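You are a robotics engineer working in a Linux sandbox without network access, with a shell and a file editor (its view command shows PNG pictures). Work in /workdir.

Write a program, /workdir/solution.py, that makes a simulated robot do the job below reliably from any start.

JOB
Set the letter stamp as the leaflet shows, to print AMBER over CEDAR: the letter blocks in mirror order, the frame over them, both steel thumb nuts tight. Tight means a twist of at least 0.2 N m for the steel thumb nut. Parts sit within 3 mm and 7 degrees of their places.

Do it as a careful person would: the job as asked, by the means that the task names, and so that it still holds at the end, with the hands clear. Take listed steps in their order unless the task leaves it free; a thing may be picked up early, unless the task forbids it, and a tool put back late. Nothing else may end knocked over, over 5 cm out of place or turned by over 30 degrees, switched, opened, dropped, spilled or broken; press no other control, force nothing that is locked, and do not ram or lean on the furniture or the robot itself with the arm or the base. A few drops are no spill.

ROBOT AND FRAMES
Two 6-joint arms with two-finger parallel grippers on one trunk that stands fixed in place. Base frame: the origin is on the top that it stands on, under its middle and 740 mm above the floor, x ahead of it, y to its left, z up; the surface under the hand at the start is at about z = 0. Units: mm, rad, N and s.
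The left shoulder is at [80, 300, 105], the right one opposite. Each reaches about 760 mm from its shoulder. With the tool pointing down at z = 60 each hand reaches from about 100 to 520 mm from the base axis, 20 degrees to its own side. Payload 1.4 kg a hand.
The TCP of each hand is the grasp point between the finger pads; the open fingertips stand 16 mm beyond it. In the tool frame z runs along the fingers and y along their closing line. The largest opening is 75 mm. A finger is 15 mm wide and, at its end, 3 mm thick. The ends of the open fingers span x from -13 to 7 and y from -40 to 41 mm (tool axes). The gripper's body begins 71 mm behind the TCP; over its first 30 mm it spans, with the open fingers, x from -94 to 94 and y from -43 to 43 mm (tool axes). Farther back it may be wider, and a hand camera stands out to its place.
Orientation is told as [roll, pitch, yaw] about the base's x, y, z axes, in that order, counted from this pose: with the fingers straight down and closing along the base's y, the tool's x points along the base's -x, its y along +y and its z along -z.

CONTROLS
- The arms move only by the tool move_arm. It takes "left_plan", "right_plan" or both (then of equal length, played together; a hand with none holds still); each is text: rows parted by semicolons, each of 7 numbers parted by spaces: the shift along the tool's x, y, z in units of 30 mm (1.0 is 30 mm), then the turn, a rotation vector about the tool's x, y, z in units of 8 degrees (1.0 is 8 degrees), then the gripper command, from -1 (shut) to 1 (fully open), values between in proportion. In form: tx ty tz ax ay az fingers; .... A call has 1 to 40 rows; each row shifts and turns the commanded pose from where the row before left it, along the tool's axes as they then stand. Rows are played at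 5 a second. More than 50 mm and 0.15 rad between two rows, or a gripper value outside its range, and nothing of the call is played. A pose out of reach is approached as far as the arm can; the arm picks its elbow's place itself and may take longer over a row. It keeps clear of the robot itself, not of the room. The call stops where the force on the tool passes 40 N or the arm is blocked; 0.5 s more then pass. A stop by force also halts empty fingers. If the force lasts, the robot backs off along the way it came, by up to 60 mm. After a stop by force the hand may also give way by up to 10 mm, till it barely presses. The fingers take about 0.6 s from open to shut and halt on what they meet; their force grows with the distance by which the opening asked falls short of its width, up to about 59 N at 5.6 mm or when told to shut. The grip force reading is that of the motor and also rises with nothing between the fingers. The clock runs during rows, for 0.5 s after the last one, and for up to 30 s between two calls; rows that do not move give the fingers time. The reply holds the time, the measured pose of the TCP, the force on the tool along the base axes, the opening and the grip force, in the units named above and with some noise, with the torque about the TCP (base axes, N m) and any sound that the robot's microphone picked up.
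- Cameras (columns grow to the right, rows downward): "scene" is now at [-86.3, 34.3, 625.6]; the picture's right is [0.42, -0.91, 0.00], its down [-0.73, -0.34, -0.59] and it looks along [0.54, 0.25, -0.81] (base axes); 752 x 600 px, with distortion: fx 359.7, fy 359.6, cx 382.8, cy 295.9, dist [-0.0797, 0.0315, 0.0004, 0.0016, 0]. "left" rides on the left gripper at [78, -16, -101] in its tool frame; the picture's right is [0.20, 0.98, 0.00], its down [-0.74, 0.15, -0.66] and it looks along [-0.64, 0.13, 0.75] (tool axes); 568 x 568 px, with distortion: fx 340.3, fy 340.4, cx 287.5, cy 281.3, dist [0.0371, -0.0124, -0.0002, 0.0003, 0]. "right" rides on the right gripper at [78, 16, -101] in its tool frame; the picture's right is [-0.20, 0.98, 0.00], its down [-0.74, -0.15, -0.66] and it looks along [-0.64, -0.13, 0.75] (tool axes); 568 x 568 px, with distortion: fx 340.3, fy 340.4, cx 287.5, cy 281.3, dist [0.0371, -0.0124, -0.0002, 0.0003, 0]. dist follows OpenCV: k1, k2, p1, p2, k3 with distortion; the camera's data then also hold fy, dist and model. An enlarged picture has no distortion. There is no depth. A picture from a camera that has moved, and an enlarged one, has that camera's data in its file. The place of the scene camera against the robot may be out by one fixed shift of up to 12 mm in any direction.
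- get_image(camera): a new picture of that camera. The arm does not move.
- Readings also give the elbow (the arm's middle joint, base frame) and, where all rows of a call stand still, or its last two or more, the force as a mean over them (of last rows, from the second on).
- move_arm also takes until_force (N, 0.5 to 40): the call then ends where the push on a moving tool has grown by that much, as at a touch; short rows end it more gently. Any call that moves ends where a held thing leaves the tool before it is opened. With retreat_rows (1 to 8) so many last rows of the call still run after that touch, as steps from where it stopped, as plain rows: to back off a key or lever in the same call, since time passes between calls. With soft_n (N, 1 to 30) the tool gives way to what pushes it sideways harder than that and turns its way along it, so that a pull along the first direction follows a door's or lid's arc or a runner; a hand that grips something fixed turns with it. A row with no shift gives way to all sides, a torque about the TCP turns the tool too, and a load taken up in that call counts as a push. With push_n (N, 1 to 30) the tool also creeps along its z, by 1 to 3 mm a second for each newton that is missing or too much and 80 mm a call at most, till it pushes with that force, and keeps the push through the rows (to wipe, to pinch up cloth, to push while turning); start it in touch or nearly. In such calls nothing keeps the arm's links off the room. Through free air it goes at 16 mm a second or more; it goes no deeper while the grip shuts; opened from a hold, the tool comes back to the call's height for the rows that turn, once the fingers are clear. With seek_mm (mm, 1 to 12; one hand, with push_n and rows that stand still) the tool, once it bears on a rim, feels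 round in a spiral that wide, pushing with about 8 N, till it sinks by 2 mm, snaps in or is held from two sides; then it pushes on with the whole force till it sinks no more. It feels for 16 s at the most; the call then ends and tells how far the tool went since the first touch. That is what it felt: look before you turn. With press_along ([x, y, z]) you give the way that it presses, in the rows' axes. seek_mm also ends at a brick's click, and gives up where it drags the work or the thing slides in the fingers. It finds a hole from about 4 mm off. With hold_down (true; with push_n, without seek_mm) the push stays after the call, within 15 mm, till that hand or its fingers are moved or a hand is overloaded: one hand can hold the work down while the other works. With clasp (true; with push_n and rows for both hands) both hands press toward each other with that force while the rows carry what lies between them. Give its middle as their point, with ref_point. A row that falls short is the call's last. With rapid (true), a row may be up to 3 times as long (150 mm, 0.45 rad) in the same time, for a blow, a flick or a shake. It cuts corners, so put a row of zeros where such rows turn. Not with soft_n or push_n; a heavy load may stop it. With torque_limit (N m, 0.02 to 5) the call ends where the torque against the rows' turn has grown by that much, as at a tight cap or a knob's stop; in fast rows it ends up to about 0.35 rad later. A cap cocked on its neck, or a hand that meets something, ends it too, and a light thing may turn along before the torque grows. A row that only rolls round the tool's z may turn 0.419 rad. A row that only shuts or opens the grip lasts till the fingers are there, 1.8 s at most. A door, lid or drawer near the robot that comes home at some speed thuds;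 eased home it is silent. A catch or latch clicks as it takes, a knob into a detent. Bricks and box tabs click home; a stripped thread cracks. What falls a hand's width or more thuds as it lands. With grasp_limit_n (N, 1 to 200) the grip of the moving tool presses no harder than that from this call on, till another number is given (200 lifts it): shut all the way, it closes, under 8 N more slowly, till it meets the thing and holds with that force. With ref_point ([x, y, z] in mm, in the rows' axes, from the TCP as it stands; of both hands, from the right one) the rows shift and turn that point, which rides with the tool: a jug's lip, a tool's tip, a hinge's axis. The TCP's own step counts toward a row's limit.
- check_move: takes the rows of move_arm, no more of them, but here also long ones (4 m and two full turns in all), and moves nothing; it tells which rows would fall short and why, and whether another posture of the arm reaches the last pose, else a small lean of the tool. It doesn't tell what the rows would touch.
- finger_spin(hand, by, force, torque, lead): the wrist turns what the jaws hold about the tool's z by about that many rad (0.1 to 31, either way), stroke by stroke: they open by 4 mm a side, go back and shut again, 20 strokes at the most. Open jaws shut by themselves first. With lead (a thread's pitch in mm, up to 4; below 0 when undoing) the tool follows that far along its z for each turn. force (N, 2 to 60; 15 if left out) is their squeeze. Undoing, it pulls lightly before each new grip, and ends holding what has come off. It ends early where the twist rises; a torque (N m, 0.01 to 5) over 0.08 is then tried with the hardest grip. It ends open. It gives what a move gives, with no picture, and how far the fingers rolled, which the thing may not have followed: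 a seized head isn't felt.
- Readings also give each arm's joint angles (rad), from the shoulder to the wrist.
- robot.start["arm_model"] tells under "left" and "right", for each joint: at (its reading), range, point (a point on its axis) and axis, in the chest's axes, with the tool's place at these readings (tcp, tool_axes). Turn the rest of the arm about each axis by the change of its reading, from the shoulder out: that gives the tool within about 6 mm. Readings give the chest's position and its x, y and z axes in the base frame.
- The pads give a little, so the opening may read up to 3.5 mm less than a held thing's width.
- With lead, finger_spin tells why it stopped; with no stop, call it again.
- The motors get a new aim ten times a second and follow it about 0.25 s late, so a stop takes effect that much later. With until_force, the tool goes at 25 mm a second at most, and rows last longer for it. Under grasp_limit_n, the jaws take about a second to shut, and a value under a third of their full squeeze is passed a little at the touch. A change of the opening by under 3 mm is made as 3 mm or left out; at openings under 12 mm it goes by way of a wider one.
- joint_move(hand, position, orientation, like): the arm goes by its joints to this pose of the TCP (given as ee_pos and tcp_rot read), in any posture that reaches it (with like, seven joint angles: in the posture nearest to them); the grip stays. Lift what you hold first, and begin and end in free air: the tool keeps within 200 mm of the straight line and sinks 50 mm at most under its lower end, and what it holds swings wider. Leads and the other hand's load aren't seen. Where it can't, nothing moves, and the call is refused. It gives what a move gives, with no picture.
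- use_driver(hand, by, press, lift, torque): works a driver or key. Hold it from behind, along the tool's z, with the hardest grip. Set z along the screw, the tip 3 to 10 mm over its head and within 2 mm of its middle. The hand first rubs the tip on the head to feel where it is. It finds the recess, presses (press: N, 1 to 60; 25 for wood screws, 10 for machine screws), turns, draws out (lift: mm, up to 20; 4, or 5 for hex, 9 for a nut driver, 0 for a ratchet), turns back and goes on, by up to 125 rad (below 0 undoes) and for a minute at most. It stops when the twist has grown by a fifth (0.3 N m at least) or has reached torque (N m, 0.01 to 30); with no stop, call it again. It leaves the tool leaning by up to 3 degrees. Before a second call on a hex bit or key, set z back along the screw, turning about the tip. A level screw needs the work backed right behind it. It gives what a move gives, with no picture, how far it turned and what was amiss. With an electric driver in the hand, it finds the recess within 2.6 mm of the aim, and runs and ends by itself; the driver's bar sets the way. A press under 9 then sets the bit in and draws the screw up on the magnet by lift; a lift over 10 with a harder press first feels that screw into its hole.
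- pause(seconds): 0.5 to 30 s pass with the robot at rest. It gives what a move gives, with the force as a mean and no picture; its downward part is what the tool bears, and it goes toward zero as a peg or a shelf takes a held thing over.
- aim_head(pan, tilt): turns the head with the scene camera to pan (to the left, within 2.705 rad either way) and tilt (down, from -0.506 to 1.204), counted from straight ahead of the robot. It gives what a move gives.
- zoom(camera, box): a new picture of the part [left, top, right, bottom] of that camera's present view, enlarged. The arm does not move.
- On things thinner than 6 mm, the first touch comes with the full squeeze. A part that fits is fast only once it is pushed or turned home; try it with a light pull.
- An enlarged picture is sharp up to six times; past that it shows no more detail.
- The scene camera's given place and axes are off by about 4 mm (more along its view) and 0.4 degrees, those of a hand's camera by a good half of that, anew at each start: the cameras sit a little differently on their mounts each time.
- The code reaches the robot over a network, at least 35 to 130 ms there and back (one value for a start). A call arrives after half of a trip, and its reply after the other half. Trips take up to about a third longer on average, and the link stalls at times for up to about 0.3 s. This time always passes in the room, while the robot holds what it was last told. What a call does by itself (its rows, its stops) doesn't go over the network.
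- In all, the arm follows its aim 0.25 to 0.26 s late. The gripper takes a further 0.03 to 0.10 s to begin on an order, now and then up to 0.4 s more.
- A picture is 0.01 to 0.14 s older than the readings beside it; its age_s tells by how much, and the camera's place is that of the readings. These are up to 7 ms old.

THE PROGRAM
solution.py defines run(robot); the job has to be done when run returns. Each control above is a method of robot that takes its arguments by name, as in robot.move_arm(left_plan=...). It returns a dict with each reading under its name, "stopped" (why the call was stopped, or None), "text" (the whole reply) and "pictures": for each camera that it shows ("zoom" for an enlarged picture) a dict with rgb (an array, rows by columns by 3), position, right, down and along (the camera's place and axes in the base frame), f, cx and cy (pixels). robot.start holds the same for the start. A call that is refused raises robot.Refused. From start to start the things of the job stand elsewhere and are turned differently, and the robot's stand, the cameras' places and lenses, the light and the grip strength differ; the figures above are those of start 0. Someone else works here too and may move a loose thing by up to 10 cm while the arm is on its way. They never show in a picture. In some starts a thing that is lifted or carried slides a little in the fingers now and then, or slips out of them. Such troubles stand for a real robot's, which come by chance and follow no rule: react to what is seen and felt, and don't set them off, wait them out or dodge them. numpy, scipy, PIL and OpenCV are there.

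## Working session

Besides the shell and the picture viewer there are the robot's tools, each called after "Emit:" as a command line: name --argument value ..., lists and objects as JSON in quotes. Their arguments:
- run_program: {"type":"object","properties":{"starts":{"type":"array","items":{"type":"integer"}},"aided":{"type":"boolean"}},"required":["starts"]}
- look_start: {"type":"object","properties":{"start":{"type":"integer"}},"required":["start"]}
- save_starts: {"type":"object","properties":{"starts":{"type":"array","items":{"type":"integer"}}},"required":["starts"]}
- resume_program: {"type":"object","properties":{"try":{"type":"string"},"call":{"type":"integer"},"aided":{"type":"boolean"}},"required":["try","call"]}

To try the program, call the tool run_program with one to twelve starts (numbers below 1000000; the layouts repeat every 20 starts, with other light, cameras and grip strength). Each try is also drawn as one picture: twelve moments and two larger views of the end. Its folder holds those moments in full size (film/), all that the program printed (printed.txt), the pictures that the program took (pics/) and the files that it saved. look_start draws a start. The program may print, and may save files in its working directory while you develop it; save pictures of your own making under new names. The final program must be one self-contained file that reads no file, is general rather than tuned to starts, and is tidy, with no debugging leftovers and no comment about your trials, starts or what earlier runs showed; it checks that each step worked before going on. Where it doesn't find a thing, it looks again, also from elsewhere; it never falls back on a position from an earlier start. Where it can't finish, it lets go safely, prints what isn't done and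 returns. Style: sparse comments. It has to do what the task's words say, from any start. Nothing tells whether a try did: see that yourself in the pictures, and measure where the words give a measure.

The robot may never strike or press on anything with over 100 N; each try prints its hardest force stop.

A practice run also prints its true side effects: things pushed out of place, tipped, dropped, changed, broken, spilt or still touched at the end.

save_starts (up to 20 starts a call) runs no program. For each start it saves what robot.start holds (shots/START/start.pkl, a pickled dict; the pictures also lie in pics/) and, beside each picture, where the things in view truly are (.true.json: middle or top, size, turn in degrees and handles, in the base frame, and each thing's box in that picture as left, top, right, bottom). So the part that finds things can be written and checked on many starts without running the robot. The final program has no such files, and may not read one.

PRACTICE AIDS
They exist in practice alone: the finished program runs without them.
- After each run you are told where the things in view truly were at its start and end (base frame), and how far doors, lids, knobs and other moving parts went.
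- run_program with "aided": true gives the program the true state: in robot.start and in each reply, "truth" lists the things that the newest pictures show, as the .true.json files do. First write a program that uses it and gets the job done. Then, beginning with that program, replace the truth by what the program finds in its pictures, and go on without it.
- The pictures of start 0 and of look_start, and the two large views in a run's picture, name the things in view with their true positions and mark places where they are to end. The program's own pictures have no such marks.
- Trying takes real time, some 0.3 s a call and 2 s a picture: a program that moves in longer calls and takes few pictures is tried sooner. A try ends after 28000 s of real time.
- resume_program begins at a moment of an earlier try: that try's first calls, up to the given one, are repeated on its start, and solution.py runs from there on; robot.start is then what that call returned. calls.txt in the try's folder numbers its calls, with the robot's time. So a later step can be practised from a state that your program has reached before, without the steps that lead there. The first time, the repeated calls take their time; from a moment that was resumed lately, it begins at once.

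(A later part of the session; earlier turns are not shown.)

Emit:
run_program --starts '[139,120,121,122,124,125,126,128,129,130,151,157]'

```text
start 139: the program ran to its end; ended at 2119 s after 1077 calls; force stops 0; side effects: none; picture: runs/082_start139/film.png
truly, at the start (base frame, mm): brass letter holder middle [92.0, 133.0, 21.0], turned 31.0 degrees; letter a middle [327.0, 158.0, 19.0], turned -92.0 degrees; letter a middle [325.0, 116.0, 19.0], turned -92.0 degrees; letter b middle [324.0, 74.0, 19.0], turned -92.0 degrees; letter c middle [322.0, 32.0, 19.0], turned -92.0 degrees; letter d middle [320.0, -10.0, 19.0], turned -92.0 degrees; letter e middle [319.0, -52.0, 19.0], turned -92.0 degrees; letter e middle [317.0, -94.0, 19.0], turned -92.0 degrees; letter m middle [280.0, 76.0, 19.0], turned -92.0 degrees; letter r middle [276.0, -8.0, 19.0], turned -92.0 degrees; letter r middle [275.0, -50.0, 19.0], turned -92.0 degrees; locking frame middle [382.0, 90.0, 21.0], turned -92.0 degrees; steel thumb nut middle [378.0, -28.0, 14.0], turned 88.0 degrees; steel thumb nut middle [376.0, -86.0, 14.0], turned 88.0 degrees; end cup middle [373.0, -260.0, 11.0], turned -90.0 degrees; mould pipe middle [383.0, -175.0, 50.0], turned -90.0 degrees
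truly, at the end (base frame, mm): brass letter holder middle [91.0, 134.0, 21.0], turned 31.0 degrees; letter a middle [110.0, 164.0, 25.0], turned 31.0 degrees; letter a middle [87.0, 111.0, 25.0], turned 31.0 degrees; letter b middle [83.0, 148.0, 25.0], turned 31.0 degrees; letter c middle [127.0, 135.0, 25.0], turned 31.0 degrees; letter d middle [100.0, 119.0, 25.0], turned 31.0 degrees; letter e middle [69.0, 140.0, 25.0], turned 31.0 degrees; letter e middle [114.0, 127.0, 25.0], turned 31.0 degrees; letter m middle [96.0, 156.0, 25.0], turned 31.0 degrees; letter r middle [56.0, 132.0, 25.0], turned 30.0 degrees; letter r middle [73.0, 103.0, 25.0], turned 31.0 degrees; locking frame middle [92.0, 134.0, 24.0], turned -149.0 degrees; steel thumb nut middle [36.0, 101.0, 35.0], turned 128.0 degrees; steel thumb nut middle [147.0, 166.0, 35.0], turned 154.0 degrees; cross divider middle [246.0, 440.0, 29.0], turned -90.0 degrees; cross divider middle [280.0, 440.0, 29.0], turned -90.0 degrees
Looking again: the tray is not where it was
Looking again: the letter B is not where it was
Looking again: the letter C was not gripped
Looking again: the nut is not where it was
Done: the stamp is set and both nuts are tight.

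start 120: the program ran to its end; ended at 1191 s after 576 calls; force stops 0; side effects: none; picture: runs/082_start120/film.png
truly, at the start (base frame, mm): brass letter holder middle [258.0, 111.0, 21.0], turned -88.0 degrees; letter a middle [396.0, 174.0, 19.0], turned -91.0 degrees; letter a middle [395.0, 132.0, 19.0], turned -91.0 degrees; letter b middle [395.0, 90.0, 19.0], turned -91.0 degrees; letter c middle [394.0, 48.0, 19.0], turned -91.0 degrees; letter d middle [393.0, 6.0, 19.0], turned -91.0 degrees; letter e middle [392.0, -36.0, 19.0], turned -91.0 degrees; letter e middle [391.0, -78.0, 19.0], turned -91.0 degrees; letter m middle [351.0, 91.0, 19.0], turned -91.0 degrees; letter r middle [349.0, 7.0, 19.0], turned -91.0 degrees; letter r middle [348.0, -35.0, 19.0], turned -91.0 degrees; locking frame middle [453.0, 107.0, 21.0], turned -91.0 degrees; steel thumb nut middle [451.0, -11.0, 14.0], turned 89.0 degrees; steel thumb nut middle [450.0, -69.0, 14.0], turned 89.0 degrees; mould pipe middle [433.0, -225.0, 50.0], turned -90.0 degrees; mould pipe middle [343.0, -225.0, 50.0], turned -90.0 degrees
truly, at the end (base frame, mm): brass letter holder middle [258.0, 111.0, 21.0], turned -88.0 degrees; letter a middle [277.0, 81.0, 25.0], turned -88.0 degrees; letter a middle [241.0, 126.0, 25.0], turned -88.0 degrees; letter b middle [276.0, 112.0, 25.0], turned -88.0 degrees; letter c middle [242.0, 80.0, 25.0], turned -88.0 degrees; letter d middle [242.0, 111.0, 25.0], turned -88.0 degrees; letter e middle [275.0, 127.0, 25.0], turned -88.0 degrees; letter e middle [242.0, 95.0, 25.0], turned -88.0 degrees; letter m middle [276.0, 96.0, 25.0], turned -88.0 degrees; letter r middle [274.0, 143.0, 25.0], turned -88.0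 degrees; letter r middle [241.0, 142.0, 25.0], turned -88.0 degrees; locking frame middle [259.0, 112.0, 24.0], turned -88.0 degrees; steel thumb nut middle [257.0, 175.0, 35.0], turned 69.0 degrees; steel thumb nut middle [260.0, 48.0, 35.0], turned 100.0 degrees; cross divider middle [262.0, 390.0, 29.0], turned -90.0 degrees; cross divider middle [228.0, 390.0, 29.0], turned -90.0 degrees
Done: the stamp is set and both nuts are tight.

start 121: the program ran to its end; ended at 1181 s after 533 calls; force stops 0; side effects: none; picture: runs/082_start121/film.png
truly, at the start (base frame, mm): brass letter holder middle [199.0, -12.0, 21.0], turned 132.0 degrees; letter a middle [399.0, 49.0, 19.0], turned -87.0 degrees; letter a middle [401.0, 7.0, 19.0], turned -87.0 degrees; letter b middle [403.0, -35.0, 19.0], turned -87.0 degrees; letter c middle [406.0, -77.0, 19.0], turned -87.0 degrees; letter d middle [408.0, -118.0, 19.0], turned -87.0 degrees; letter e middle [410.0, -160.0, 19.0], turned -87.0 degrees; letter e middle [412.0, -202.0, 19.0], turned -87.0 degrees; letter m middle [359.0, -37.0, 19.0], turned -87.0 degrees; letter r middle [364.0, -121.0, 19.0], turned -87.0 degrees; letter r middle [366.0, -163.0, 19.0], turned -87.0 degrees; locking frame middle [460.0, -14.0, 21.0], turned -87.0 degrees; steel thumb nut middle [466.0, -132.0, 14.0], turned 93.0 degrees; steel thumb nut middle [469.0, -189.0, 14.0], turned 93.0 degrees; mould pipe middle [433.0, -325.0, 50.0], turned -90.0 degrees; long divider middle [398.0, 290.0, 29.0], turned -90.0 degrees
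truly, at the end (base frame, mm): brass letter holder middle [199.0, -12.0, 21.0], turned 131.0 degrees; letter a middle [222.0, -13.0, 25.0], turned 131.0 degrees; letter a middle [166.0, 0.0, 25.0], turned 131.0 degrees; letter b middle [187.0, -24.0, 25.0], turned 131.0 degrees; letter c middle [191.0, 22.0, 25.0], turned 131.0 degrees; letter d middle [212.0, -1.0, 25.0], turned 131.0 degrees; letter e middle [202.0, 10.0, 25.0], turned 131.0 degrees; letter e middle [197.0, -35.0, 25.0], turned 131.0 degrees; letter m middle [176.0, -12.0, 25.0], turned 131.0 degrees; letter r middle [207.0, -47.0, 25.0], turned 131.0 degrees; letter r middle [233.0, -25.0, 25.0], turned 131.0 degrees; locking frame middle [198.0, -12.0, 24.0], turned -49.0 degrees; steel thumb nut middle [242.0, -60.0, 35.0], turned 117.0 degrees; steel thumb nut middle [157.0, 36.0, 35.0], turned 84.0 degrees; mould pipe middle [253.0, -325.0, 50.0], turned -90.0 degrees; mould pipe middle [343.0, -325.0, 50.0], turned -90.0 degrees
Done: the stamp is set and both nuts are tight.

start 122: the program ran to its end; ended at 1461 s after 700 calls; force stops 0; side effects: none; picture: runs/082_start122/film.png
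truly, at the start (base frame, mm): brass letter holder middle [262.0, 91.0, 21.0], turned 94.0 degrees; letter a middle [406.0, 76.0, 19.0], turned -90.0 degrees; letter a middle [406.0, 34.0, 19.0], turned -90.0 degrees; letter b middle [406.0, -8.0, 19.0], turned -90.0 degrees; letter c middle [406.0, -50.0, 19.0], turned -90.0 degrees; letter d middle [406.0, -92.0, 19.0], turned -90.0 degrees; letter e middle [406.0, -134.0, 19.0], turned -90.0 degrees; letter e middle [406.0, -176.0, 19.0], turned -90.0 degrees; letter m middle [362.0, -8.0, 19.0], turned -90.0 degrees; letter r middle [362.0, -92.0, 19.0], turned -90.0 degrees; letter r middle [362.0, -134.0, 19.0], turned -90.0 degrees; locking frame middle [464.0, 10.0, 21.0], turned -90.0 degrees; steel thumb nut middle [464.0, -108.0, 14.0], turned 90.0 degrees; steel thumb nut middle [464.0, -166.0, 14.0], turned 90.0 degrees; mould pipe middle [433.0, -325.0, 50.0], turned -90.0 degrees; mould pipe middle [343.0, -325.0, 50.0], turned -90.0 degrees
truly, at the end (base frame, mm): brass letter holder middle [261.0, 91.0, 21.0], turned 94.0 degrees; letter a middle [280.0, 76.0, 25.0], turned 95.0 degrees; letter a middle [242.0, 120.0, 25.0], turned 94.0 degrees; letter b middle [245.0, 89.0, 25.0], turned 94.0 degrees; letter c middle [276.0, 123.0, 25.0], turned 94.0 degrees; letter d middle [279.0, 92.0, 25.0], turned 94.0 degrees; letter e middle [278.0, 107.0, 25.0], turned 94.0 degrees; letter e middle [246.0, 74.0, 25.0], turned 94.0 degrees; letter m middle [244.0, 105.0, 25.0], turned 93.0 degrees; letter r middle [281.0, 61.0, 25.0], turned 94.0 degrees; letter r middle [247.0, 58.0, 25.0], turned 94.0 degrees; locking frame middle [261.0, 91.0, 24.0], turned -86.0 degrees; steel thumb nut middle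 [257.0, 155.0, 35.0], turned 72.0 degrees; steel thumb nut middle [266.0, 27.0, 35.0], turned 74.0 degrees; mould pipe middle [253.0, -325.0, 50.0], turned -90.0 degrees; mould pipe middle [343.0, -325.0, 50.0], turned -90.0 degrees
Done: the stamp is set and both nuts are tight.

start 124: the program ran to its end; ended at 1570 s after 739 calls; force stops 0; side effects: none; picture: runs/082_start124/film.png
truly, at the start (base frame, mm): brass letter holder middle [156.0, -15.0, 21.0], turned 126.0 degrees; letter a middle [358.0, 88.0, 19.0], turned -82.0 degrees; letter a middle [364.0, 46.0, 19.0], turned -82.0 degrees; letter b middle [370.0, 4.0, 19.0], turned -82.0 degrees; letter c middle [375.0, -37.0, 19.0], turned -82.0 degrees; letter d middle [381.0, -79.0, 19.0], turned -82.0 degrees; letter e middle [387.0, -120.0, 19.0], turned -82.0 degrees; letter e middle [392.0, -162.0, 19.0], turned -82.0 degrees; letter m middle [326.0, -1.0, 19.0], turned -82.0 degrees; letter r middle [337.0, -85.0, 19.0], turned -82.0 degrees; letter r middle [343.0, -126.0, 19.0], turned -82.0 degrees; locking frame middle [425.0, 30.0, 21.0], turned -82.0 degrees; steel thumb nut middle [441.0, -87.0, 14.0], turned 98.0 degrees; steel thumb nut middle [448.0, -144.0, 14.0], turned 98.0 degrees; mould pipe middle [433.0, -325.0, 50.0], turned -90.0 degrees; mould pipe middle [343.0, -325.0, 50.0], turned -90.0 degrees
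truly, at the end (base frame, mm): brass letter holder middle [156.0, -15.0, 21.0], turned 126.0 degrees; letter a middle [179.0, -18.0, 25.0], turned 126.0 degrees; letter a middle [124.0, 1.0, 25.0], turned 126.0 degrees; letter b middle [142.0, -25.0, 25.0], turned 126.0 degrees; letter c middle [151.0, 21.0, 25.0], turned 125.0 degrees; letter d middle [170.0, -5.0, 25.0], turned 126.0 degrees; letter e middle [151.0, -38.0, 25.0], turned 125.0 degrees; letter e middle [161.0, 7.0, 25.0], turned 125.0 degrees; letter m middle [133.0, -12.0, 25.0], turned 126.0 degrees; letter r middle [188.0, -30.0, 25.0], turned 126.0 degrees; letter r middle [160.0, -50.0, 25.0], turned 126.0 degrees; locking frame middle [156.0, -16.0, 24.0], turned -54.0 degrees; steel thumb nut middle [118.0, 37.0, 35.0], turned 85.0 degrees; steel thumb nut middle [193.0, -67.0, 35.0], turned 86.0 degrees; mould pipe middle [253.0, -325.0, 50.0], turned -90.0 degrees; mould pipe middle [343.0, -325.0, 50.0], turned -90.0 degrees
Looking again: the letter E does not sit in its place
Looking again: the nut is not where it was
Done: the stamp is set and both nuts are tight.

start 125: the program ran to its end; ended at 1422 s after 674 calls; force stops 0; side effects: none; picture: runs/082_start125/film.png
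truly, at the start (base frame, mm): brass letter holder middle [156.0, -19.0, 21.0], turned 158.0 degrees; letter a middle [347.0, 151.0, 19.0], turned -84.0 degrees; letter a middle [352.0, 109.0, 19.0], turned -84.0 degrees; letter b middle [357.0, 67.0, 19.0], turned -84.0 degrees; letter c middle [361.0, 26.0, 19.0], turned -84.0 degrees; letter d middle [366.0, -16.0, 19.0], turned -84.0 degrees; letter e middle [370.0, -58.0, 19.0], turned -84.0 degrees; letter e middle [375.0, -100.0, 19.0], turned -84.0 degrees; letter m middle [313.0, 63.0, 19.0], turned -84.0 degrees; letter r middle [322.0, -21.0, 19.0], turned -84.0 degrees; letter r middle [327.0, -63.0, 19.0], turned -84.0 degrees; locking frame middle [412.0, 92.0, 21.0], turned -84.0 degrees; steel thumb nut middle [425.0, -26.0, 14.0], turned 96.0 degrees; steel thumb nut middle [431.0, -83.0, 14.0], turned 96.0 degrees; mould pipe middle [433.0, -225.0, 50.0], turned -90.0 degrees; mould pipe middle [343.0, -225.0, 50.0], turned -90.0 degrees
truly, at the end (base frame, mm): brass letter holder middle [156.0, -18.0, 21.0], turned 158.0 degrees; letter a middle [177.0, -8.0, 25.0], turned 158.0 degrees; letter a middle [121.0, -21.0, 25.0], turned 157.0 degrees; letter b middle [150.0, -33.0, 25.0], turned 157.0 degrees; letter c middle [133.0, 10.0, 25.0], turned 158.0 degrees; letter d middle [162.0, -2.0, 25.0], turned 157.0 degrees; letter e middle [148.0, 4.0, 25.0], turned 157.0 degrees; letter e middle [164.0, -39.0, 25.0], turned 158.0 degrees; letter m middle [135.0, -27.0, 25.0], turned 158.0 degrees; letter r middle [179.0, -45.0, 25.0], turned 158.0 degrees; letter r middle [192.0, -14.0, 25.0], turned 158.0 degrees; locking frame middle [156.0, -17.0, 24.0], turned -22.0 degrees; steel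 thumb nut middle [215.0, -42.0, 35.0], turned 86.0 degrees; steel thumb nut middle [97.0, 7.0, 35.0], turned 84.0 degrees; cross divider middle [262.0, 390.0, 29.0], turned -90.0 degrees; cross divider middle [228.0, 390.0, 29.0], turned -90.0 degrees
Looking again: the nut is not where it was
Done: the stamp is set and both nuts are tight.

start 126: the program ran to its end; ended at 1098 s after 493 calls; force stops 0; side effects: none; picture: runs/082_start126/film.png
truly, at the start (base frame, mm): brass letter holder middle [167.0, 106.0, 21.0], turned -126.0 degrees; letter a middle [348.0, 341.0, 19.0], turned -91.0 degrees; letter a middle [347.0, 299.0, 19.0], turned -91.0 degrees; letter b middle [346.0, 257.0, 19.0], turned -91.0 degrees; letter c middle [345.0, 215.0, 19.0], turned -91.0 degrees; letter d middle [344.0, 173.0, 19.0], turned -91.0 degrees; letter e middle [343.0, 131.0, 19.0], turned -91.0 degrees; letter e middle [342.0, 89.0, 19.0], turned -91.0 degrees; letter m middle [302.0, 258.0, 19.0], turned -91.0 degrees; letter r middle [300.0, 174.0, 19.0], turned -91.0 degrees; letter r middle [299.0, 132.0, 19.0], turned -91.0 degrees; locking frame middle [404.0, 274.0, 21.0], turned -91.0 degrees; steel thumb nut middle [401.0, 156.0, 14.0], turned 89.0 degrees; steel thumb nut middle [400.0, 98.0, 14.0], turned 89.0 degrees; letter l middle [303.0, 300.0, 19.0], turned -91.0 degrees; letter k middle [304.0, 342.0, 19.0], turned -91.0 degrees
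truly, at the end (base frame, mm): brass letter holder middle [166.0, 106.0, 21.0], turned -126.0 degrees; letter a middle [162.0, 128.0, 25.0], turned -126.0 degrees; letter a middle [161.0, 71.0, 25.0], turned -127.0 degrees; letter b middle [180.0, 95.0, 25.0], turned -126.0 degrees; letter c middle [134.0, 91.0, 25.0], turned -126.0 degrees; letter d middle [152.0, 116.0, 25.0], turned -126.0 degrees; letter e middle [189.0, 108.0, 25.0], turned -126.0 degrees; letter e middle [143.0, 103.0, 25.0], turned -126.0 degrees; letter m middle [170.0, 83.0, 25.0], turned -126.0 degrees; letter r middle [171.0, 141.0, 25.0], turned -127.0 degrees; letter r middle [198.0, 121.0, 25.0], turned -126.0 degrees; locking frame middle [167.0, 106.0, 24.0], turned -126.0 degrees; steel thumb nut middle [204.0, 157.0, 35.0], turned 64.0 degrees; steel thumb nut middle [128.0, 54.0, 35.0], turned 5.0 degrees; letter k middle [304.0, 342.0, 19.0], turned -91.0 degrees; letter l middle [303.0, 300.0, 19.0], turned -91.0 degrees
Done: the stamp is set and both nuts are tight.

start 128: the program ran to its end; ended at 1605 s after 803 calls; force stops 0; side effects: none; picture: runs/082_start128/film.png
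truly, at the start (base frame, mm): brass letter holder middle [207.0, 205.0, 21.0], turned 92.0 degrees; letter a middle [363.0, 269.0, 19.0], turned -93.0 degrees; letter a middle [360.0, 227.0, 19.0], turned -93.0 degrees; letter b middle [358.0, 186.0, 19.0], turned -93.0 degrees; letter c middle [356.0, 144.0, 19.0], turned -93.0 degrees; letter d middle [353.0, 102.0, 19.0], turned -93.0 degrees; letter e middle [351.0, 60.0, 19.0], turned -93.0 degrees; letter e middle [348.0, 18.0, 19.0], turned -93.0 degrees; letter m middle [314.0, 188.0, 19.0], turned -93.0 degrees; letter r middle [309.0, 104.0, 19.0], turned -93.0 degrees; letter r middle [307.0, 62.0, 19.0], turned -93.0 degrees; locking frame middle [417.0, 200.0, 21.0], turned -93.0 degrees; steel thumb nut middle [410.0, 82.0, 14.0], turned 87.0 degrees; steel thumb nut middle [407.0, 24.0, 14.0], turned 87.0 degrees; letter k middle [319.0, 272.0, 19.0], turned -93.0 degrees; letter l middle [317.0, 230.0, 19.0], turned -93.0 degrees
truly, at the end (base frame, mm): brass letter holder middle [207.0, 205.0, 21.0], turned 93.0 degrees; letter a middle [225.0, 191.0, 25.0], turned 93.0 degrees; letter a middle [188.0, 235.0, 25.0], turned 93.0 degrees; letter b middle [190.0, 204.0, 25.0], turned 93.0 degrees; letter c middle [222.0, 238.0, 25.0], turned 93.0 degrees; letter d middle [224.0, 207.0, 25.0], turned 93.0 degrees; letter e middle [191.0, 189.0, 25.0], turned 92.0 degrees; letter e middle [223.0, 222.0, 25.0], turned 93.0 degrees; letter m middle [189.0, 220.0, 25.0], turned 93.0 degrees; letter r middle [192.0, 173.0, 25.0], turned 93.0 degrees; letter r middle [226.0, 175.0, 25.0], turned 93.0 degrees; locking frame middle [207.0, 205.0, 24.0], turned 93.0 degrees; steel thumb nut middle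 [203.0, 269.0, 35.0], turned 67.0 degrees; steel thumb nut middle [210.0, 141.0, 35.0], turned 71.0 degrees; letter k middle [319.0, 272.0, 19.0], turned -93.0 degrees; letter l middle [317.0, 230.0, 19.0], turned -93.0 degrees
Done: the stamp is set and both nuts are tight.

start 129: the program ran to its end; ended at 1364 s after 640 calls; force stops 0; side effects: none; picture: runs/082_start129/film.png
truly, at the start (base frame, mm): brass letter holder middle [198.0, 38.0, 21.0], turned 95.0 degrees; letter a middle [350.0, 277.0, 19.0], turned -89.0 degrees; letter a middle [351.0, 235.0, 19.0], turned -89.0 degrees; letter b middle [351.0, 193.0, 19.0], turned -89.0 degrees; letter c middle [352.0, 151.0, 19.0], turned -89.0 degrees; letter d middle [352.0, 109.0, 19.0], turned -89.0 degrees; letter e middle [353.0, 67.0, 19.0], turned -89.0 degrees; letter e middle [354.0, 26.0, 19.0], turned -89.0 degrees; letter m middle [307.0, 193.0, 19.0], turned -89.0 degrees; letter r middle [308.0, 109.0, 19.0], turned -89.0 degrees; letter r middle [309.0, 67.0, 19.0], turned -89.0 degrees; locking frame middle [409.0, 212.0, 21.0], turned -89.0 degrees; steel thumb nut middle [411.0, 94.0, 14.0], turned 91.0 degrees; steel thumb nut middle [411.0, 36.0, 14.0], turned 91.0 degrees; end cup middle [373.0, -260.0, 11.0], turned -90.0 degrees; mould pipe middle [383.0, -175.0, 50.0], turned -90.0 degrees
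truly, at the end (base frame, mm): brass letter holder middle [199.0, 38.0, 21.0], turned 95.0 degrees; letter a middle [217.0, 24.0, 25.0], turned 95.0 degrees; letter a middle [179.0, 68.0, 25.0], turned 95.0 degrees; letter b middle [182.0, 37.0, 25.0], turned 95.0 degrees; letter c middle [213.0, 71.0, 25.0], turned 95.0 degrees; letter d middle [216.0, 40.0, 25.0], turned 95.0 degrees; letter e middle [183.0, 21.0, 25.0], turned 96.0 degrees; letter e middle [215.0, 55.0, 25.0], turned 95.0 degrees; letter m middle [180.0, 52.0, 25.0], turned 95.0 degrees; letter r middle [185.0, 5.0, 25.0], turned 95.0 degrees; letter r middle [219.0, 8.0, 25.0], turned 95.0 degrees; locking frame middle [199.0, 39.0, 24.0], turned -85.0 degrees; steel thumb nut middle [204.0, -26.0, 35.0], turned 80.0 degrees; steel thumb nut middle [193.0, 102.0, 35.0], turned 75.0 degrees; cross divider middle [246.0, 440.0, 29.0], turned -90.0 degrees; cross divider middle [280.0, 440.0, 29.0], turned -90.0 degrees
Done: the stamp is set and both nuts are tight.

start 130: the program ran to its end; ended at 1366 s after 636 calls; force stops 0; side effects: none; picture: runs/082_start130/film.png
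truly, at the start (base frame, mm): brass letter holder middle [174.0, -24.0, 21.0], turned -35.0 degrees; letter a middle [400.0, 112.0, 19.0], turned -94.0 degrees; letter a middle [397.0, 70.0, 19.0], turned -94.0 degrees; letter b middle [394.0, 28.0, 19.0], turned -94.0 degrees; letter c middle [391.0, -14.0, 19.0], turned -94.0 degrees; letter d middle [388.0, -56.0, 19.0], turned -94.0 degrees; letter e middle [385.0, -98.0, 19.0], turned -94.0 degrees; letter e middle [383.0, -140.0, 19.0], turned -94.0 degrees; letter m middle [350.0, 31.0, 19.0], turned -94.0 degrees; letter r middle [344.0, -53.0, 19.0], turned -94.0 degrees; letter r middle [342.0, -95.0, 19.0], turned -94.0 degrees; locking frame middle [453.0, 42.0, 21.0], turned -94.0 degrees; steel thumb nut middle [445.0, -76.0, 14.0], turned 86.0 degrees; steel thumb nut middle [441.0, -134.0, 14.0], turned 86.0 degrees; mould pipe middle [433.0, -225.0, 50.0], turned -90.0 degrees; mould pipe middle [343.0, -225.0, 50.0], turned -90.0 degrees
truly, at the end (base frame, mm): brass letter holder middle [174.0, -24.0, 21.0], turned -35.0 degrees; letter a middle [151.0, -29.0, 25.0], turned -35.0 degrees; letter a middle [209.0, -28.0, 25.0], turned -34.0 degrees; letter b middle [183.0, -10.0, 25.0], turned -35.0 degrees; letter c middle [189.0, -56.0, 25.0], turned -35.0 degrees; letter d middle [164.0, -38.0, 25.0], turned -35.0 degrees; letter e middle [171.0, -2.0, 25.0], turned -35.0 degrees; letter e middle [177.0, -47.0, 25.0], turned -35.0 degrees; letter m middle [196.0, -19.0, 25.0], turned -35.0 degrees; letter r middle [158.0, 7.0, 25.0], turned -35.0 degrees; letter r middle [139.0, -21.0, 25.0], turned -35.0 degrees; locking frame middle [173.0, -24.0, 24.0], turned -35.0 degrees; steel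 thumb nut middle [121.0, 12.0, 35.0], turned 63.0 degrees; steel thumb nut middle [226.0, -61.0, 35.0], turned 64.0 degrees; cross divider middle [262.0, 390.0, 29.0], turned -90.0 degrees; cross divider middle [228.0, 390.0, 29.0], turned -90.0 degrees
Looking again: the tray is not where it was
Done: the stamp is set and both nuts are tight.

start 151: the program ran to its end; ended at 1308 s after 613 calls; force stops 0; side effects: none; picture: runs/082_start151/film.png
truly, at the start (base frame, mm): brass letter holder middle [246.0, 77.0, 21.0], turned -78.0 degrees; letter a middle [393.0, 52.0, 19.0], turned -88.0 degrees; letter a middle [395.0, 10.0, 19.0], turned -88.0 degrees; letter b middle [396.0, -32.0, 19.0], turned -88.0 degrees; letter c middle [397.0, -74.0, 19.0], turned -88.0 degrees; letter d middle [399.0, -116.0, 19.0], turned -88.0 degrees; letter e middle [400.0, -158.0, 19.0], turned -88.0 degrees; letter e middle [402.0, -200.0, 19.0], turned -88.0 degrees; letter m middle [352.0, -34.0, 19.0], turned -88.0 degrees; letter r middle [355.0, -118.0, 19.0], turned -88.0 degrees; letter r middle [356.0, -160.0, 19.0], turned -88.0 degrees; locking frame middle [454.0, -13.0, 21.0], turned -88.0 degrees; steel thumb nut middle [457.0, -131.0, 14.0], turned 92.0 degrees; steel thumb nut middle [459.0, -188.0, 14.0], turned 92.0 degrees; long divider middle [398.0, 290.0, 29.0], turned -90.0 degrees; mould pipe middle [433.0, -325.0, 50.0], turned -90.0 degrees
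truly, at the end (base frame, mm): brass letter holder middle [246.0, 77.0, 21.0], turned -78.0 degrees; letter a middle [227.0, 89.0, 25.0], turned -78.0 degrees; letter a middle [269.0, 50.0, 25.0], turned -78.0 degrees; letter b middle [263.0, 81.0, 25.0], turned -78.0 degrees; letter c middle [236.0, 43.0, 25.0], turned -77.0 degrees; letter d middle [230.0, 73.0, 25.0], turned -78.0 degrees; letter e middle [259.0, 96.0, 25.0], turned -78.0 degrees; letter e middle [233.0, 59.0, 25.0], turned -78.0 degrees; letter m middle [266.0, 66.0, 25.0], turned -77.0 degrees; letter r middle [256.0, 111.0, 25.0], turned -78.0 degrees; letter r middle [223.0, 104.0, 25.0], turned -78.0 degrees; locking frame middle [246.0, 78.0, 24.0], turned -77.0 degrees; steel thumb nut middle [233.0, 140.0, 35.0], turned -63.0 degrees; steel thumb nut middle [260.0, 15.0, 35.0], turned 87.0 degrees; mould pipe middle [253.0, -325.0, 50.0], turned -90.0 degrees; mould pipe middle [343.0, -325.0, 50.0], turned -90.0 degrees
Looking again: the nut is not where it was
Done: the stamp is set and both nuts are tight.

start 157: the program ran to its end; ended at 1394 s after 655 calls; force stops 0; side effects: none; picture: runs/082_start157/film.png
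truly, at the start (base frame, mm): brass letter holder middle [146.0, -117.0, 21.0], turned 151.0 degrees; letter a middle [370.0, -6.0, 19.0], turned -85.0 degrees; letter a middle [373.0, -48.0, 19.0], turned -85.0 degrees; letter b middle [376.0, -90.0, 19.0], turned -85.0 degrees; letter c middle [380.0, -131.0, 19.0], turned -85.0 degrees; letter d middle [383.0, -173.0, 19.0], turned -85.0 degrees; letter e middle [386.0, -215.0, 19.0], turned -85.0 degrees; letter e middle [390.0, -257.0, 19.0], turned -85.0 degrees; letter m middle [333.0, -93.0, 19.0], turned -85.0 degrees; letter r middle [339.0, -177.0, 19.0], turned -85.0 degrees; letter r middle [343.0, -219.0, 19.0], turned -85.0 degrees; locking frame middle [433.0, -67.0, 21.0], turned -85.0 degrees; steel thumb nut middle [442.0, -185.0, 14.0], turned 95.0 degrees; steel thumb nut middle [447.0, -242.0, 14.0], turned 95.0 degrees; letter t middle [346.0, -261.0, 19.0], turned -85.0 degrees; long divider middle [398.0, 190.0, 29.0], turned -90.0 degrees
truly, at the end (base frame, mm): brass letter holder middle [149.0, -117.0, 21.0], turned 149.0 degrees; letter a middle [171.0, -110.0, 25.0], turned 149.0 degrees; letter a middle [113.0, -116.0, 25.0], turned 149.0 degrees; letter b middle [140.0, -131.0, 25.0], turned 149.0 degrees; letter c middle [130.0, -86.0, 25.0], turned 149.0 degrees; letter d middle [158.0, -102.0, 25.0], turned 149.0 degrees; letter e middle [154.0, -139.0, 25.0], turned 149.0 degrees; letter e middle [144.0, -94.0, 25.0], turned 149.0 degrees; letter m middle [127.0, -124.0, 25.0], turned 149.0 degrees; letter r middle [167.0, -147.0, 25.0], turned 149.0 degrees; letter r middle [185.0, -118.0, 25.0], turned 149.0 degrees; locking frame middle [148.0, -116.0, 24.0], turned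 -31.0 degrees; steel thumb nut middle [204.0, -149.0, 35.0], turned 105.0 degrees; steel thumb nut middle [94.0, -84.0, 35.0], turned 74.0 degrees; mould pipe middle [253.0, -425.0, 50.0], turned -90.0 degrees; mould pipe middle [343.0, -425.0, 50.0], turned -90.0 degrees
Looking again: the letter E does not sit in its place
Done: the stamp is set and both nuts are tight.
```

```bash
cd /workdir && md5sum solution.py && wc -l solution.py && ls -d runs/082_* && for d in runs/082_*; do echo "== $d"; cat $d/printed.txt | head -20; done; cat /tmp/sheet.py
```

```text
b826711205f765953bd1a7bd8b988eb0  solution.py
2316 solution.py
runs/082_start120
runs/082_start121
runs/082_start122
runs/082_start124
runs/082_start125
runs/082_start126
runs/082_start128
runs/082_start129
runs/082_start130
runs/082_start139
runs/082_start151
runs/082_start157
== runs/082_start120
Done: the stamp is set and both nuts are tight.
== runs/082_start121
Done: the stamp is set and both nuts are tight.
== runs/082_start122
Done: the stamp is set and both nuts are tight.
== runs/082_start124
Looking again: the letter E does not sit in its place
Looking again: the nut is not where it was
Done: the stamp is set and both nuts are tight.
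== runs/082_start125
Looking again: the nut is not where it was
Done: the stamp is set and both nuts are tight.
== runs/082_start126
Done: the stamp is set and both nuts are tight.
== runs/082_start128
Done: the stamp is set and both nuts are tight.
== runs/082_start129
Done: the stamp is set and both nuts are tight.
== runs/082_start130
Looking again: the tray is not where it was
Done: the stamp is set and both nuts are tight.
== runs/082_start139
Looking again: the tray is not where it was
Looking again: the letter B is not where it was
Looking again: the letter C was not gripped
Looking again: the nut is not where it was
Done: the stamp is set and both nuts are tight.
== runs/082_start151
Looking again: the nut is not where it was
Done: the stamp is set and both nuts are tight.
== runs/082_start157
Looking again: the letter E does not sit in its place
Done: the stamp is set and both nuts are tight.
import sys,glob,cv2,numpy as np
from PIL import Image
run,size,cols=sys.argv[1],int(sys.argv[2]),int(sys.argv[3]); T=[]
for n in sys.argv[4:]:
    f=glob.glob('runs/%s/pics/%03d_*.png'%(run,int(n)))[0]
    im=Image.open(f).convert('RGB'); im.thumbnail((size,size),Image.LANCZOS)
    t=np.zeros((size,size,3),'u1'); t[:im.size[1],:im.size[0]]=np.array(im); cv2.putText(t,n,(3,18),0,.6,(255,255,0),2); T.append(t)
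while len(T)%cols: T.append(np.zeros_like(T[0]))
Image.fromarray(np.vstack([np.hstack(T[i:i+cols]) for i in range(0,len(T),cols)])).save('/tmp/a.png')
```

```bash
cd /workdir && ls runs/082_start139 && ls runs/082_start139/pics | grep png | head -150 | tr '\n' ' ' && echo && head -60 runs/082_start139/calls.txt | cut -c1-200
```

```text
calls.txt
film
film.png
pics
printed.txt
solution.py
000_left.png 000_right.png 000_scene.png 002_left.png 005_right.png 008_scene.png 009_zoom.png 010_zoom.png 011_zoom.png 012_zoom.png 016_right.png 022_left.png 025_left.png 027_left.png 031_left.png 032_zoom.png 038_left.png 039_zoom.png 042_zoom.png 044_zoom.png 047_zoom.png 050_zoom.png 055_right.png 057_right.png 060_right.png 063_right.png 072_scene.png 073_zoom.png 074_zoom.png 075_zoom.png 076_zoom.png 080_right.png 082_right.png 084_right.png 088_right.png 089_zoom.png 093_right.png 094_zoom.png 096_zoom.png 098_zoom.png 1000_zoom.png 1005_zoom.png 1010_zoom.png 1015_zoom.png 101_zoom.png 1020_zoom.png 1025_zoom.png 1030_zoom.png 1035_zoom.png 103_zoom.png 1041_zoom.png 1046_zoom.png 1051_zoom.png 1056_zoom.png 105_zoom.png 1061_zoom.png 1066_zoom.png 1071_zoom.png 1076_zoom.png 1081_zoom.png 1083_zoom.png 1085_zoom.png 108_zoom.png 1090_zoom.png 1096_zoom.png 1101_zoom.png 1107_zoom.png 1109_zoom.png 1113_zoom.png 1115_zoom.png 1134_scene.png 1135_zoom.png 1136_zoom.png 1137_zoom.png 1138_zoom.png 114_left.png 116_left.png 124_scene.png 125_zoom.png 126_zoom.png 127_zoom.png 128_zoom.png 131_left.png 133_left.png 135_left.png 138_left.png 139_zoom.png 144_left.png 145_zoom.png 148_zoom.png 150_zoom.png 152_zoom.png 155_zoom.png 159_left.png 161_left.png 164_left.png 165_zoom.png 170_left.png 171_zoom.png 173_zoom.png 175_zoom.png 178_zoom.png 182_left.png 184_left.png 187_left.png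 188_zoom.png 193_left.png 194_zoom.png 196_zoom.png 198_zoom.png 200_zoom.png 203_zoom.png 207_left.png 209_left.png 211_left.png 213_left.png 226_scene.png 227_zoom.png 228_zoom.png 229_zoom.png 230_zoom.png 232_left.png 235_left.png 237_left.png 240_left.png 241_zoom.png 245_left.png 246_zoom.png 248_zoom.png 251_zoom.png 253_zoom.png 255_zoom.png 257_zoom.png 260_zoom.png 264_right.png 266_right.png 268_right.png 271_right.png 272_zoom.png 275_right.png 276_zoom.png 278_zoom.png 281_zoom.png 283_zoom.png 285_zoom.png 287_zoom.png 289_zoom.png 291_zoom.png 293_zoom.png 295_zoom.png 
1 3.2 s move_arm
2 3.3 s get_image
3 6.5 s move_arm
4 6.6 s get_image
5 8.2 s aim_head
6 9.2 s pause
7 9.3 s get_image
8 9.8 s zoom
9 10.4 s zoom
10 11.1 s zoom
11 17.5 s zoom
12 28.5 s move_arm
13 28.6 s get_image
14 38.6 s move_arm
15 39.4 s move_arm
16 47.1 s move_arm
17 47.2 s get_image
18 52.9 s move_arm
19 53.0 s get_image
20 57.2 s move_arm
21 57.3 s get_image
22 59.6 s move_arm
23 64.1 s move_arm
24 64.2 s get_image
25 64.5 s zoom
26 65.8 s move_arm
27 74.5 s move_arm
28 76.9 s move_arm
29 77.0 s get_image
30 77.4 s zoom
31 81.0 s move_arm
32 81.0 s zoom
33 85.0 s move_arm
34 85.0 s zoom
35 87.5 s move_arm
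36 87.6 s zoom
37 89.7 s move_arm
38 91.7 s move_arm
39 91.8 s zoom
40 100.4 s move_arm
41 107.6 s move_arm
42 107.7 s get_image
43 111.9 s move_arm
44 112.0 s get_image
45 116.2 s move_arm
46 116.3 s get_image
47 119.1 s move_arm
48 121.4 s move_arm
49 121.5 s get_image
50 123.2 s move_arm
51 124.4 s move_arm
52 127.0 s move_arm
53 133.0 s move_arm
54 134.1 s aim_head
55 135.2 s pause
56 135.3 s get_image
57 135.7 s zoom
58 136.2 s zoom
59 136.9 s zoom
60 144.6 s zoom
```

```bash
cd /workdir && grep -n "not where it was\|was not gripped\|does not sit in its place" solution.py && for r in 139 124 157; do echo == $r; ls runs/082_start$r/pics | grep scene.png | sort -n | tr '\n' ' '; echo; done; ls runs/082_start139/pics | grep png | sort -n | tr '\n' ' ' | cut -c1-4000
```

```text
1491:            raise Trouble('the %s is not where it was' % part.label)
1854:                raise Trouble('the %s is not where it was' % mark.name)
1929:            raise Trouble('the %s was not gripped' % part.label)
1993:                raise Trouble('the %s is not where it was' % part.label)
2075:            raise Trouble('the %s does not sit in its place' % part.label)
2183:                raise Trouble('the nut was not gripped')
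== 139
000_scene.png 008_scene.png 072_scene.png 124_scene.png 226_scene.png 412_scene.png 805_scene.png 1134_scene.png 
== 124
000_scene.png 008_scene.png 268_scene.png 378_scene.png 592_scene.png 792_scene.png 
== 157
000_scene.png 008_scene.png 229_scene.png 356_scene.png 704_scene.png 
000_left.png 000_right.png 000_scene.png 002_left.png 005_right.png 008_scene.png 009_zoom.png 010_zoom.png 011_zoom.png 012_zoom.png 016_right.png 022_left.png 025_left.png 027_left.png 031_left.png 032_zoom.png 038_left.png 039_zoom.png 042_zoom.png 044_zoom.png 047_zoom.png 050_zoom.png 055_right.png 057_right.png 060_right.png 063_right.png 072_scene.png 073_zoom.png 074_zoom.png 075_zoom.png 076_zoom.png 080_right.png 082_right.png 084_right.png 088_right.png 089_zoom.png 093_right.png 094_zoom.png 096_zoom.png 098_zoom.png 101_zoom.png 103_zoom.png 105_zoom.png 108_zoom.png 114_left.png 116_left.png 124_scene.png 125_zoom.png 126_zoom.png 127_zoom.png 128_zoom.png 131_left.png 133_left.png 135_left.png 138_left.png 139_zoom.png 144_left.png 145_zoom.png 148_zoom.png 150_zoom.png 152_zoom.png 155_zoom.png 159_left.png 161_left.png 164_left.png 165_zoom.png 170_left.png 171_zoom.png 173_zoom.png 175_zoom.png 178_zoom.png 182_left.png 184_left.png 187_left.png 188_zoom.png 193_left.png 194_zoom.png 196_zoom.png 198_zoom.png 200_zoom.png 203_zoom.png 207_left.png 209_left.png 211_left.png 213_left.png 226_scene.png 227_zoom.png 228_zoom.png 229_zoom.png 230_zoom.png 232_left.png 235_left.png 237_left.png 240_left.png 241_zoom.png 245_left.png 246_zoom.png 248_zoom.png 251_zoom.png 253_zoom.png 255_zoom.png 257_zoom.png 260_zoom.png 264_right.png 266_right.png 268_right.png 271_right.png 272_zoom.png 275_right.png 276_zoom.png 278_zoom.png 281_zoom.png 283_zoom.png 285_zoom.png 287_zoom.png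 289_zoom.png 291_zoom.png 293_zoom.png 295_zoom.png 297_zoom.png 299_zoom.png 303_zoom.png 307_left.png 309_left.png 311_left.png 315_left.png 316_zoom.png 320_left.png 321_zoom.png 323_zoom.png 325_zoom.png 328_zoom.png 332_left.png 334_left.png 337_left.png 338_zoom.png 342_left.png 343_zoom.png 345_zoom.png 347_zoom.png 350_zoom.png 352_zoom.png 355_zoom.png 357_left.png 359_left.png 361_left.png 363_left.png 366_left.png 367_zoom.png 370_left.png 371_zoom.png 373_left.png 378_left.png 380_left.png 383_left.png 384_zoom.png 388_left.png 389_zoom.png 391_zoom.png 393_zoom.png 395_zoom.png 397_zoom.png 399_zoom.png 401_zoom.png 404_zoom.png 412_scene.png 413_zoom.png 414_zoom.png 415_zoom.png 416_zoom.png 418_left.png 420_left.png 422_left.png 425_left.png 428_left.png 429_left.png 430_zoom.png 433_left.png 434_zoom.png 436_left.png 437_zoom.png 439_left.png 440_zoom.png 442_left.png 443_zoom.png 445_left.png 446_zoom.png 450_left.png 452_left.png 454_left.png 461_left.png 463_left.png 465_left.png 468_left.png 469_zoom.png 473_left.png 474_zoom.png 476_zoom.png 478_zoom.png 481_zoom.png 484_zoom.png 486_zoom.png 490_zoom.png 495_zoom.png 500_zoom.png 505_zoom.png 510_zoom.png 512_zoom.png 518_zoom.png 523_zoom.png 528_zoom.png 533_zoom.png 535_zoom.png 540_zoom.png 546_zoom.png 551_zoom.png 553_zoom.png 558_zoom.png 563_zoom.png 565_zoom.png 570_zoom.png 575_zoom.png 581_zoom.png 586_zoom.png 591_zoom.png 596_zoom.png 601_zoom.png 603_zoom.png 608_zoom.png 614_zoom.png 619_zoom.png 624_zoom.png 629_zoom.png 634_zoom.png 636_zoom.png 641_zoom.png 646_zoom.png 652_zoom.png 657_zoom.png 662_zoom.png 667_zoom.png 672_zoom.png 677_zoom.png 679_zoom.png 684_zoom.png 686_zoom.png 692_zoom.png 697_zoom.png 702_zoom.png 707_zoom.png 712_zoom.png 717_zoom.png 722_zoom.png 724_zoom.png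 730_zoom.png 735_zoom.png 740_zoom.png 745_zoom.png 747_zoom.png 752_zoom.png 757_zoom.png 762_zoom.png 767_zoom.png 774_zoom.png 778_zoom.png 798_left.png 805_scene.png 806_zoom.png 807_zoom.png 808_zoom.png 809_zoom.png 811_right.png 813_right.png 815_right.png 818_right.png 819_zoom.png 822_right.png 823_zoom.png 825_zoom.png 827_zoom.png 829_zoom.png 831_zoom.png 833_zoom.png 835_zoom.png 837_zoom.png 839_zoom.png 841_zoom.png 843_zoom.png 846_zoom.png 848_zoom.png 850_zoom.png 853_zoom.png 857_left.png 859_zoom.png 861_zoom.png 865_zoom.png 870_zoom.png 875_zoom.png 880_zoom.png 886_zoom.png 891_zoom.png 896_zoom.png 901_zoom.png 906_zoom.png 911_zoom.png 916_zo
```

View /workdir/runs/082_start139/film.png

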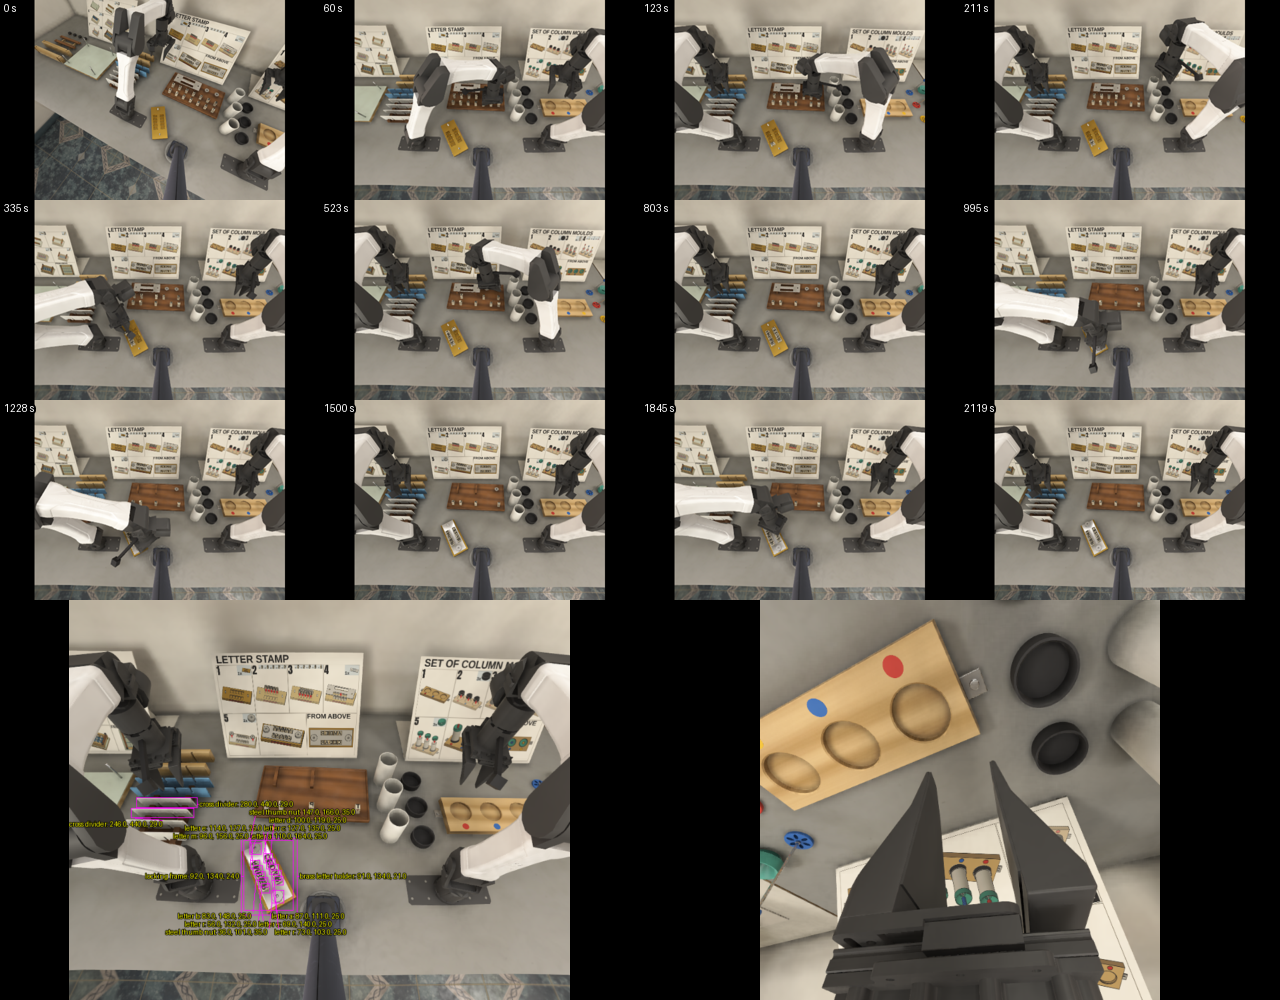

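```bash
cd /workdir && ./py /tmp/sheet.py 082_start139 320 5 55 57 60 63 73 114 116 125 131 133 207 209 211 213 227 && cp /tmp/a.png /tmp/a139.png; for r in 124 157; do echo == $r; ls runs/082_start$r/pics | grep png | sort -n | awk -F_ '$1>190 && $1<380' | tr '\n' ' '; echo; done
```

```text
== 124
192_left.png 193_zoom.png 196_left.png 197_zoom.png 199_zoom.png 202_zoom.png 204_zoom.png 206_zoom.png 208_zoom.png 211_zoom.png 216_right.png 218_right.png 221_right.png 222_zoom.png 227_right.png 228_zoom.png 230_zoom.png 232_zoom.png 235_zoom.png 239_right.png 241_right.png 244_right.png 245_zoom.png 250_right.png 251_zoom.png 253_zoom.png 255_zoom.png 257_zoom.png 260_zoom.png 268_scene.png 269_zoom.png 270_zoom.png 271_zoom.png 272_zoom.png 274_right.png 276_right.png 279_right.png 282_right.png 283_zoom.png 287_right.png 288_zoom.png 290_zoom.png 292_zoom.png 295_zoom.png 297_zoom.png 299_zoom.png 302_zoom.png 304_right.png 306_right.png 308_right.png 310_right.png 314_right.png 315_zoom.png 317_right.png 318_zoom.png 320_right.png 325_right.png 327_right.png 330_right.png 333_right.png 334_zoom.png 337_right.png 338_zoom.png 340_zoom.png 342_zoom.png 344_zoom.png 346_zoom.png 350_zoom.png 352_right.png 354_right.png 357_right.png 358_zoom.png 362_right.png 363_zoom.png 366_zoom.png 368_zoom.png 371_zoom.png 378_scene.png 379_zoom.png 
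== 157
191_zoom.png 194_zoom.png 198_right.png 200_right.png 202_right.png 205_right.png 206_zoom.png 211_right.png 212_zoom.png 214_zoom.png 216_zoom.png 218_zoom.png 221_zoom.png 229_scene.png 230_zoom.png 231_zoom.png 232_zoom.png 233_zoom.png 235_right.png 238_right.png 240_right.png 242_right.png 245_right.png 246_zoom.png 251_right.png 252_zoom.png 254_zoom.png 256_zoom.png 258_zoom.png 260_zoom.png 262_zoom.png 264_zoom.png 267_zoom.png 269_zoom.png 272_zoom.png 275_right.png 277_right.png 279_right.png 282_right.png 284_right.png 287_right.png 288_zoom.png 292_right.png 293_zoom.png 295_zoom.png 298_zoom.png 300_zoom.png 302_zoom.png 304_zoom.png 306_zoom.png 308_zoom.png 310_zoom.png 312_zoom.png 315_zoom.png 317_zoom.png 320_zoom.png 323_right.png 325_right.png 328_right.png 329_zoom.png 334_right.png 335_zoom.png 337_zoom.png 339_zoom.png 341_zoom.png 343_zoom.png 345_zoom.png 348_zoom.png 356_scene.png 357_zoom.png 358_zoom.png 359_zoom.png 360_zoom.png 362_right.png 364_right.png 366_right.png 369_right.png 373_right.png 374_right.png 375_zoom.png 377_right.png 378_zoom.png 
```

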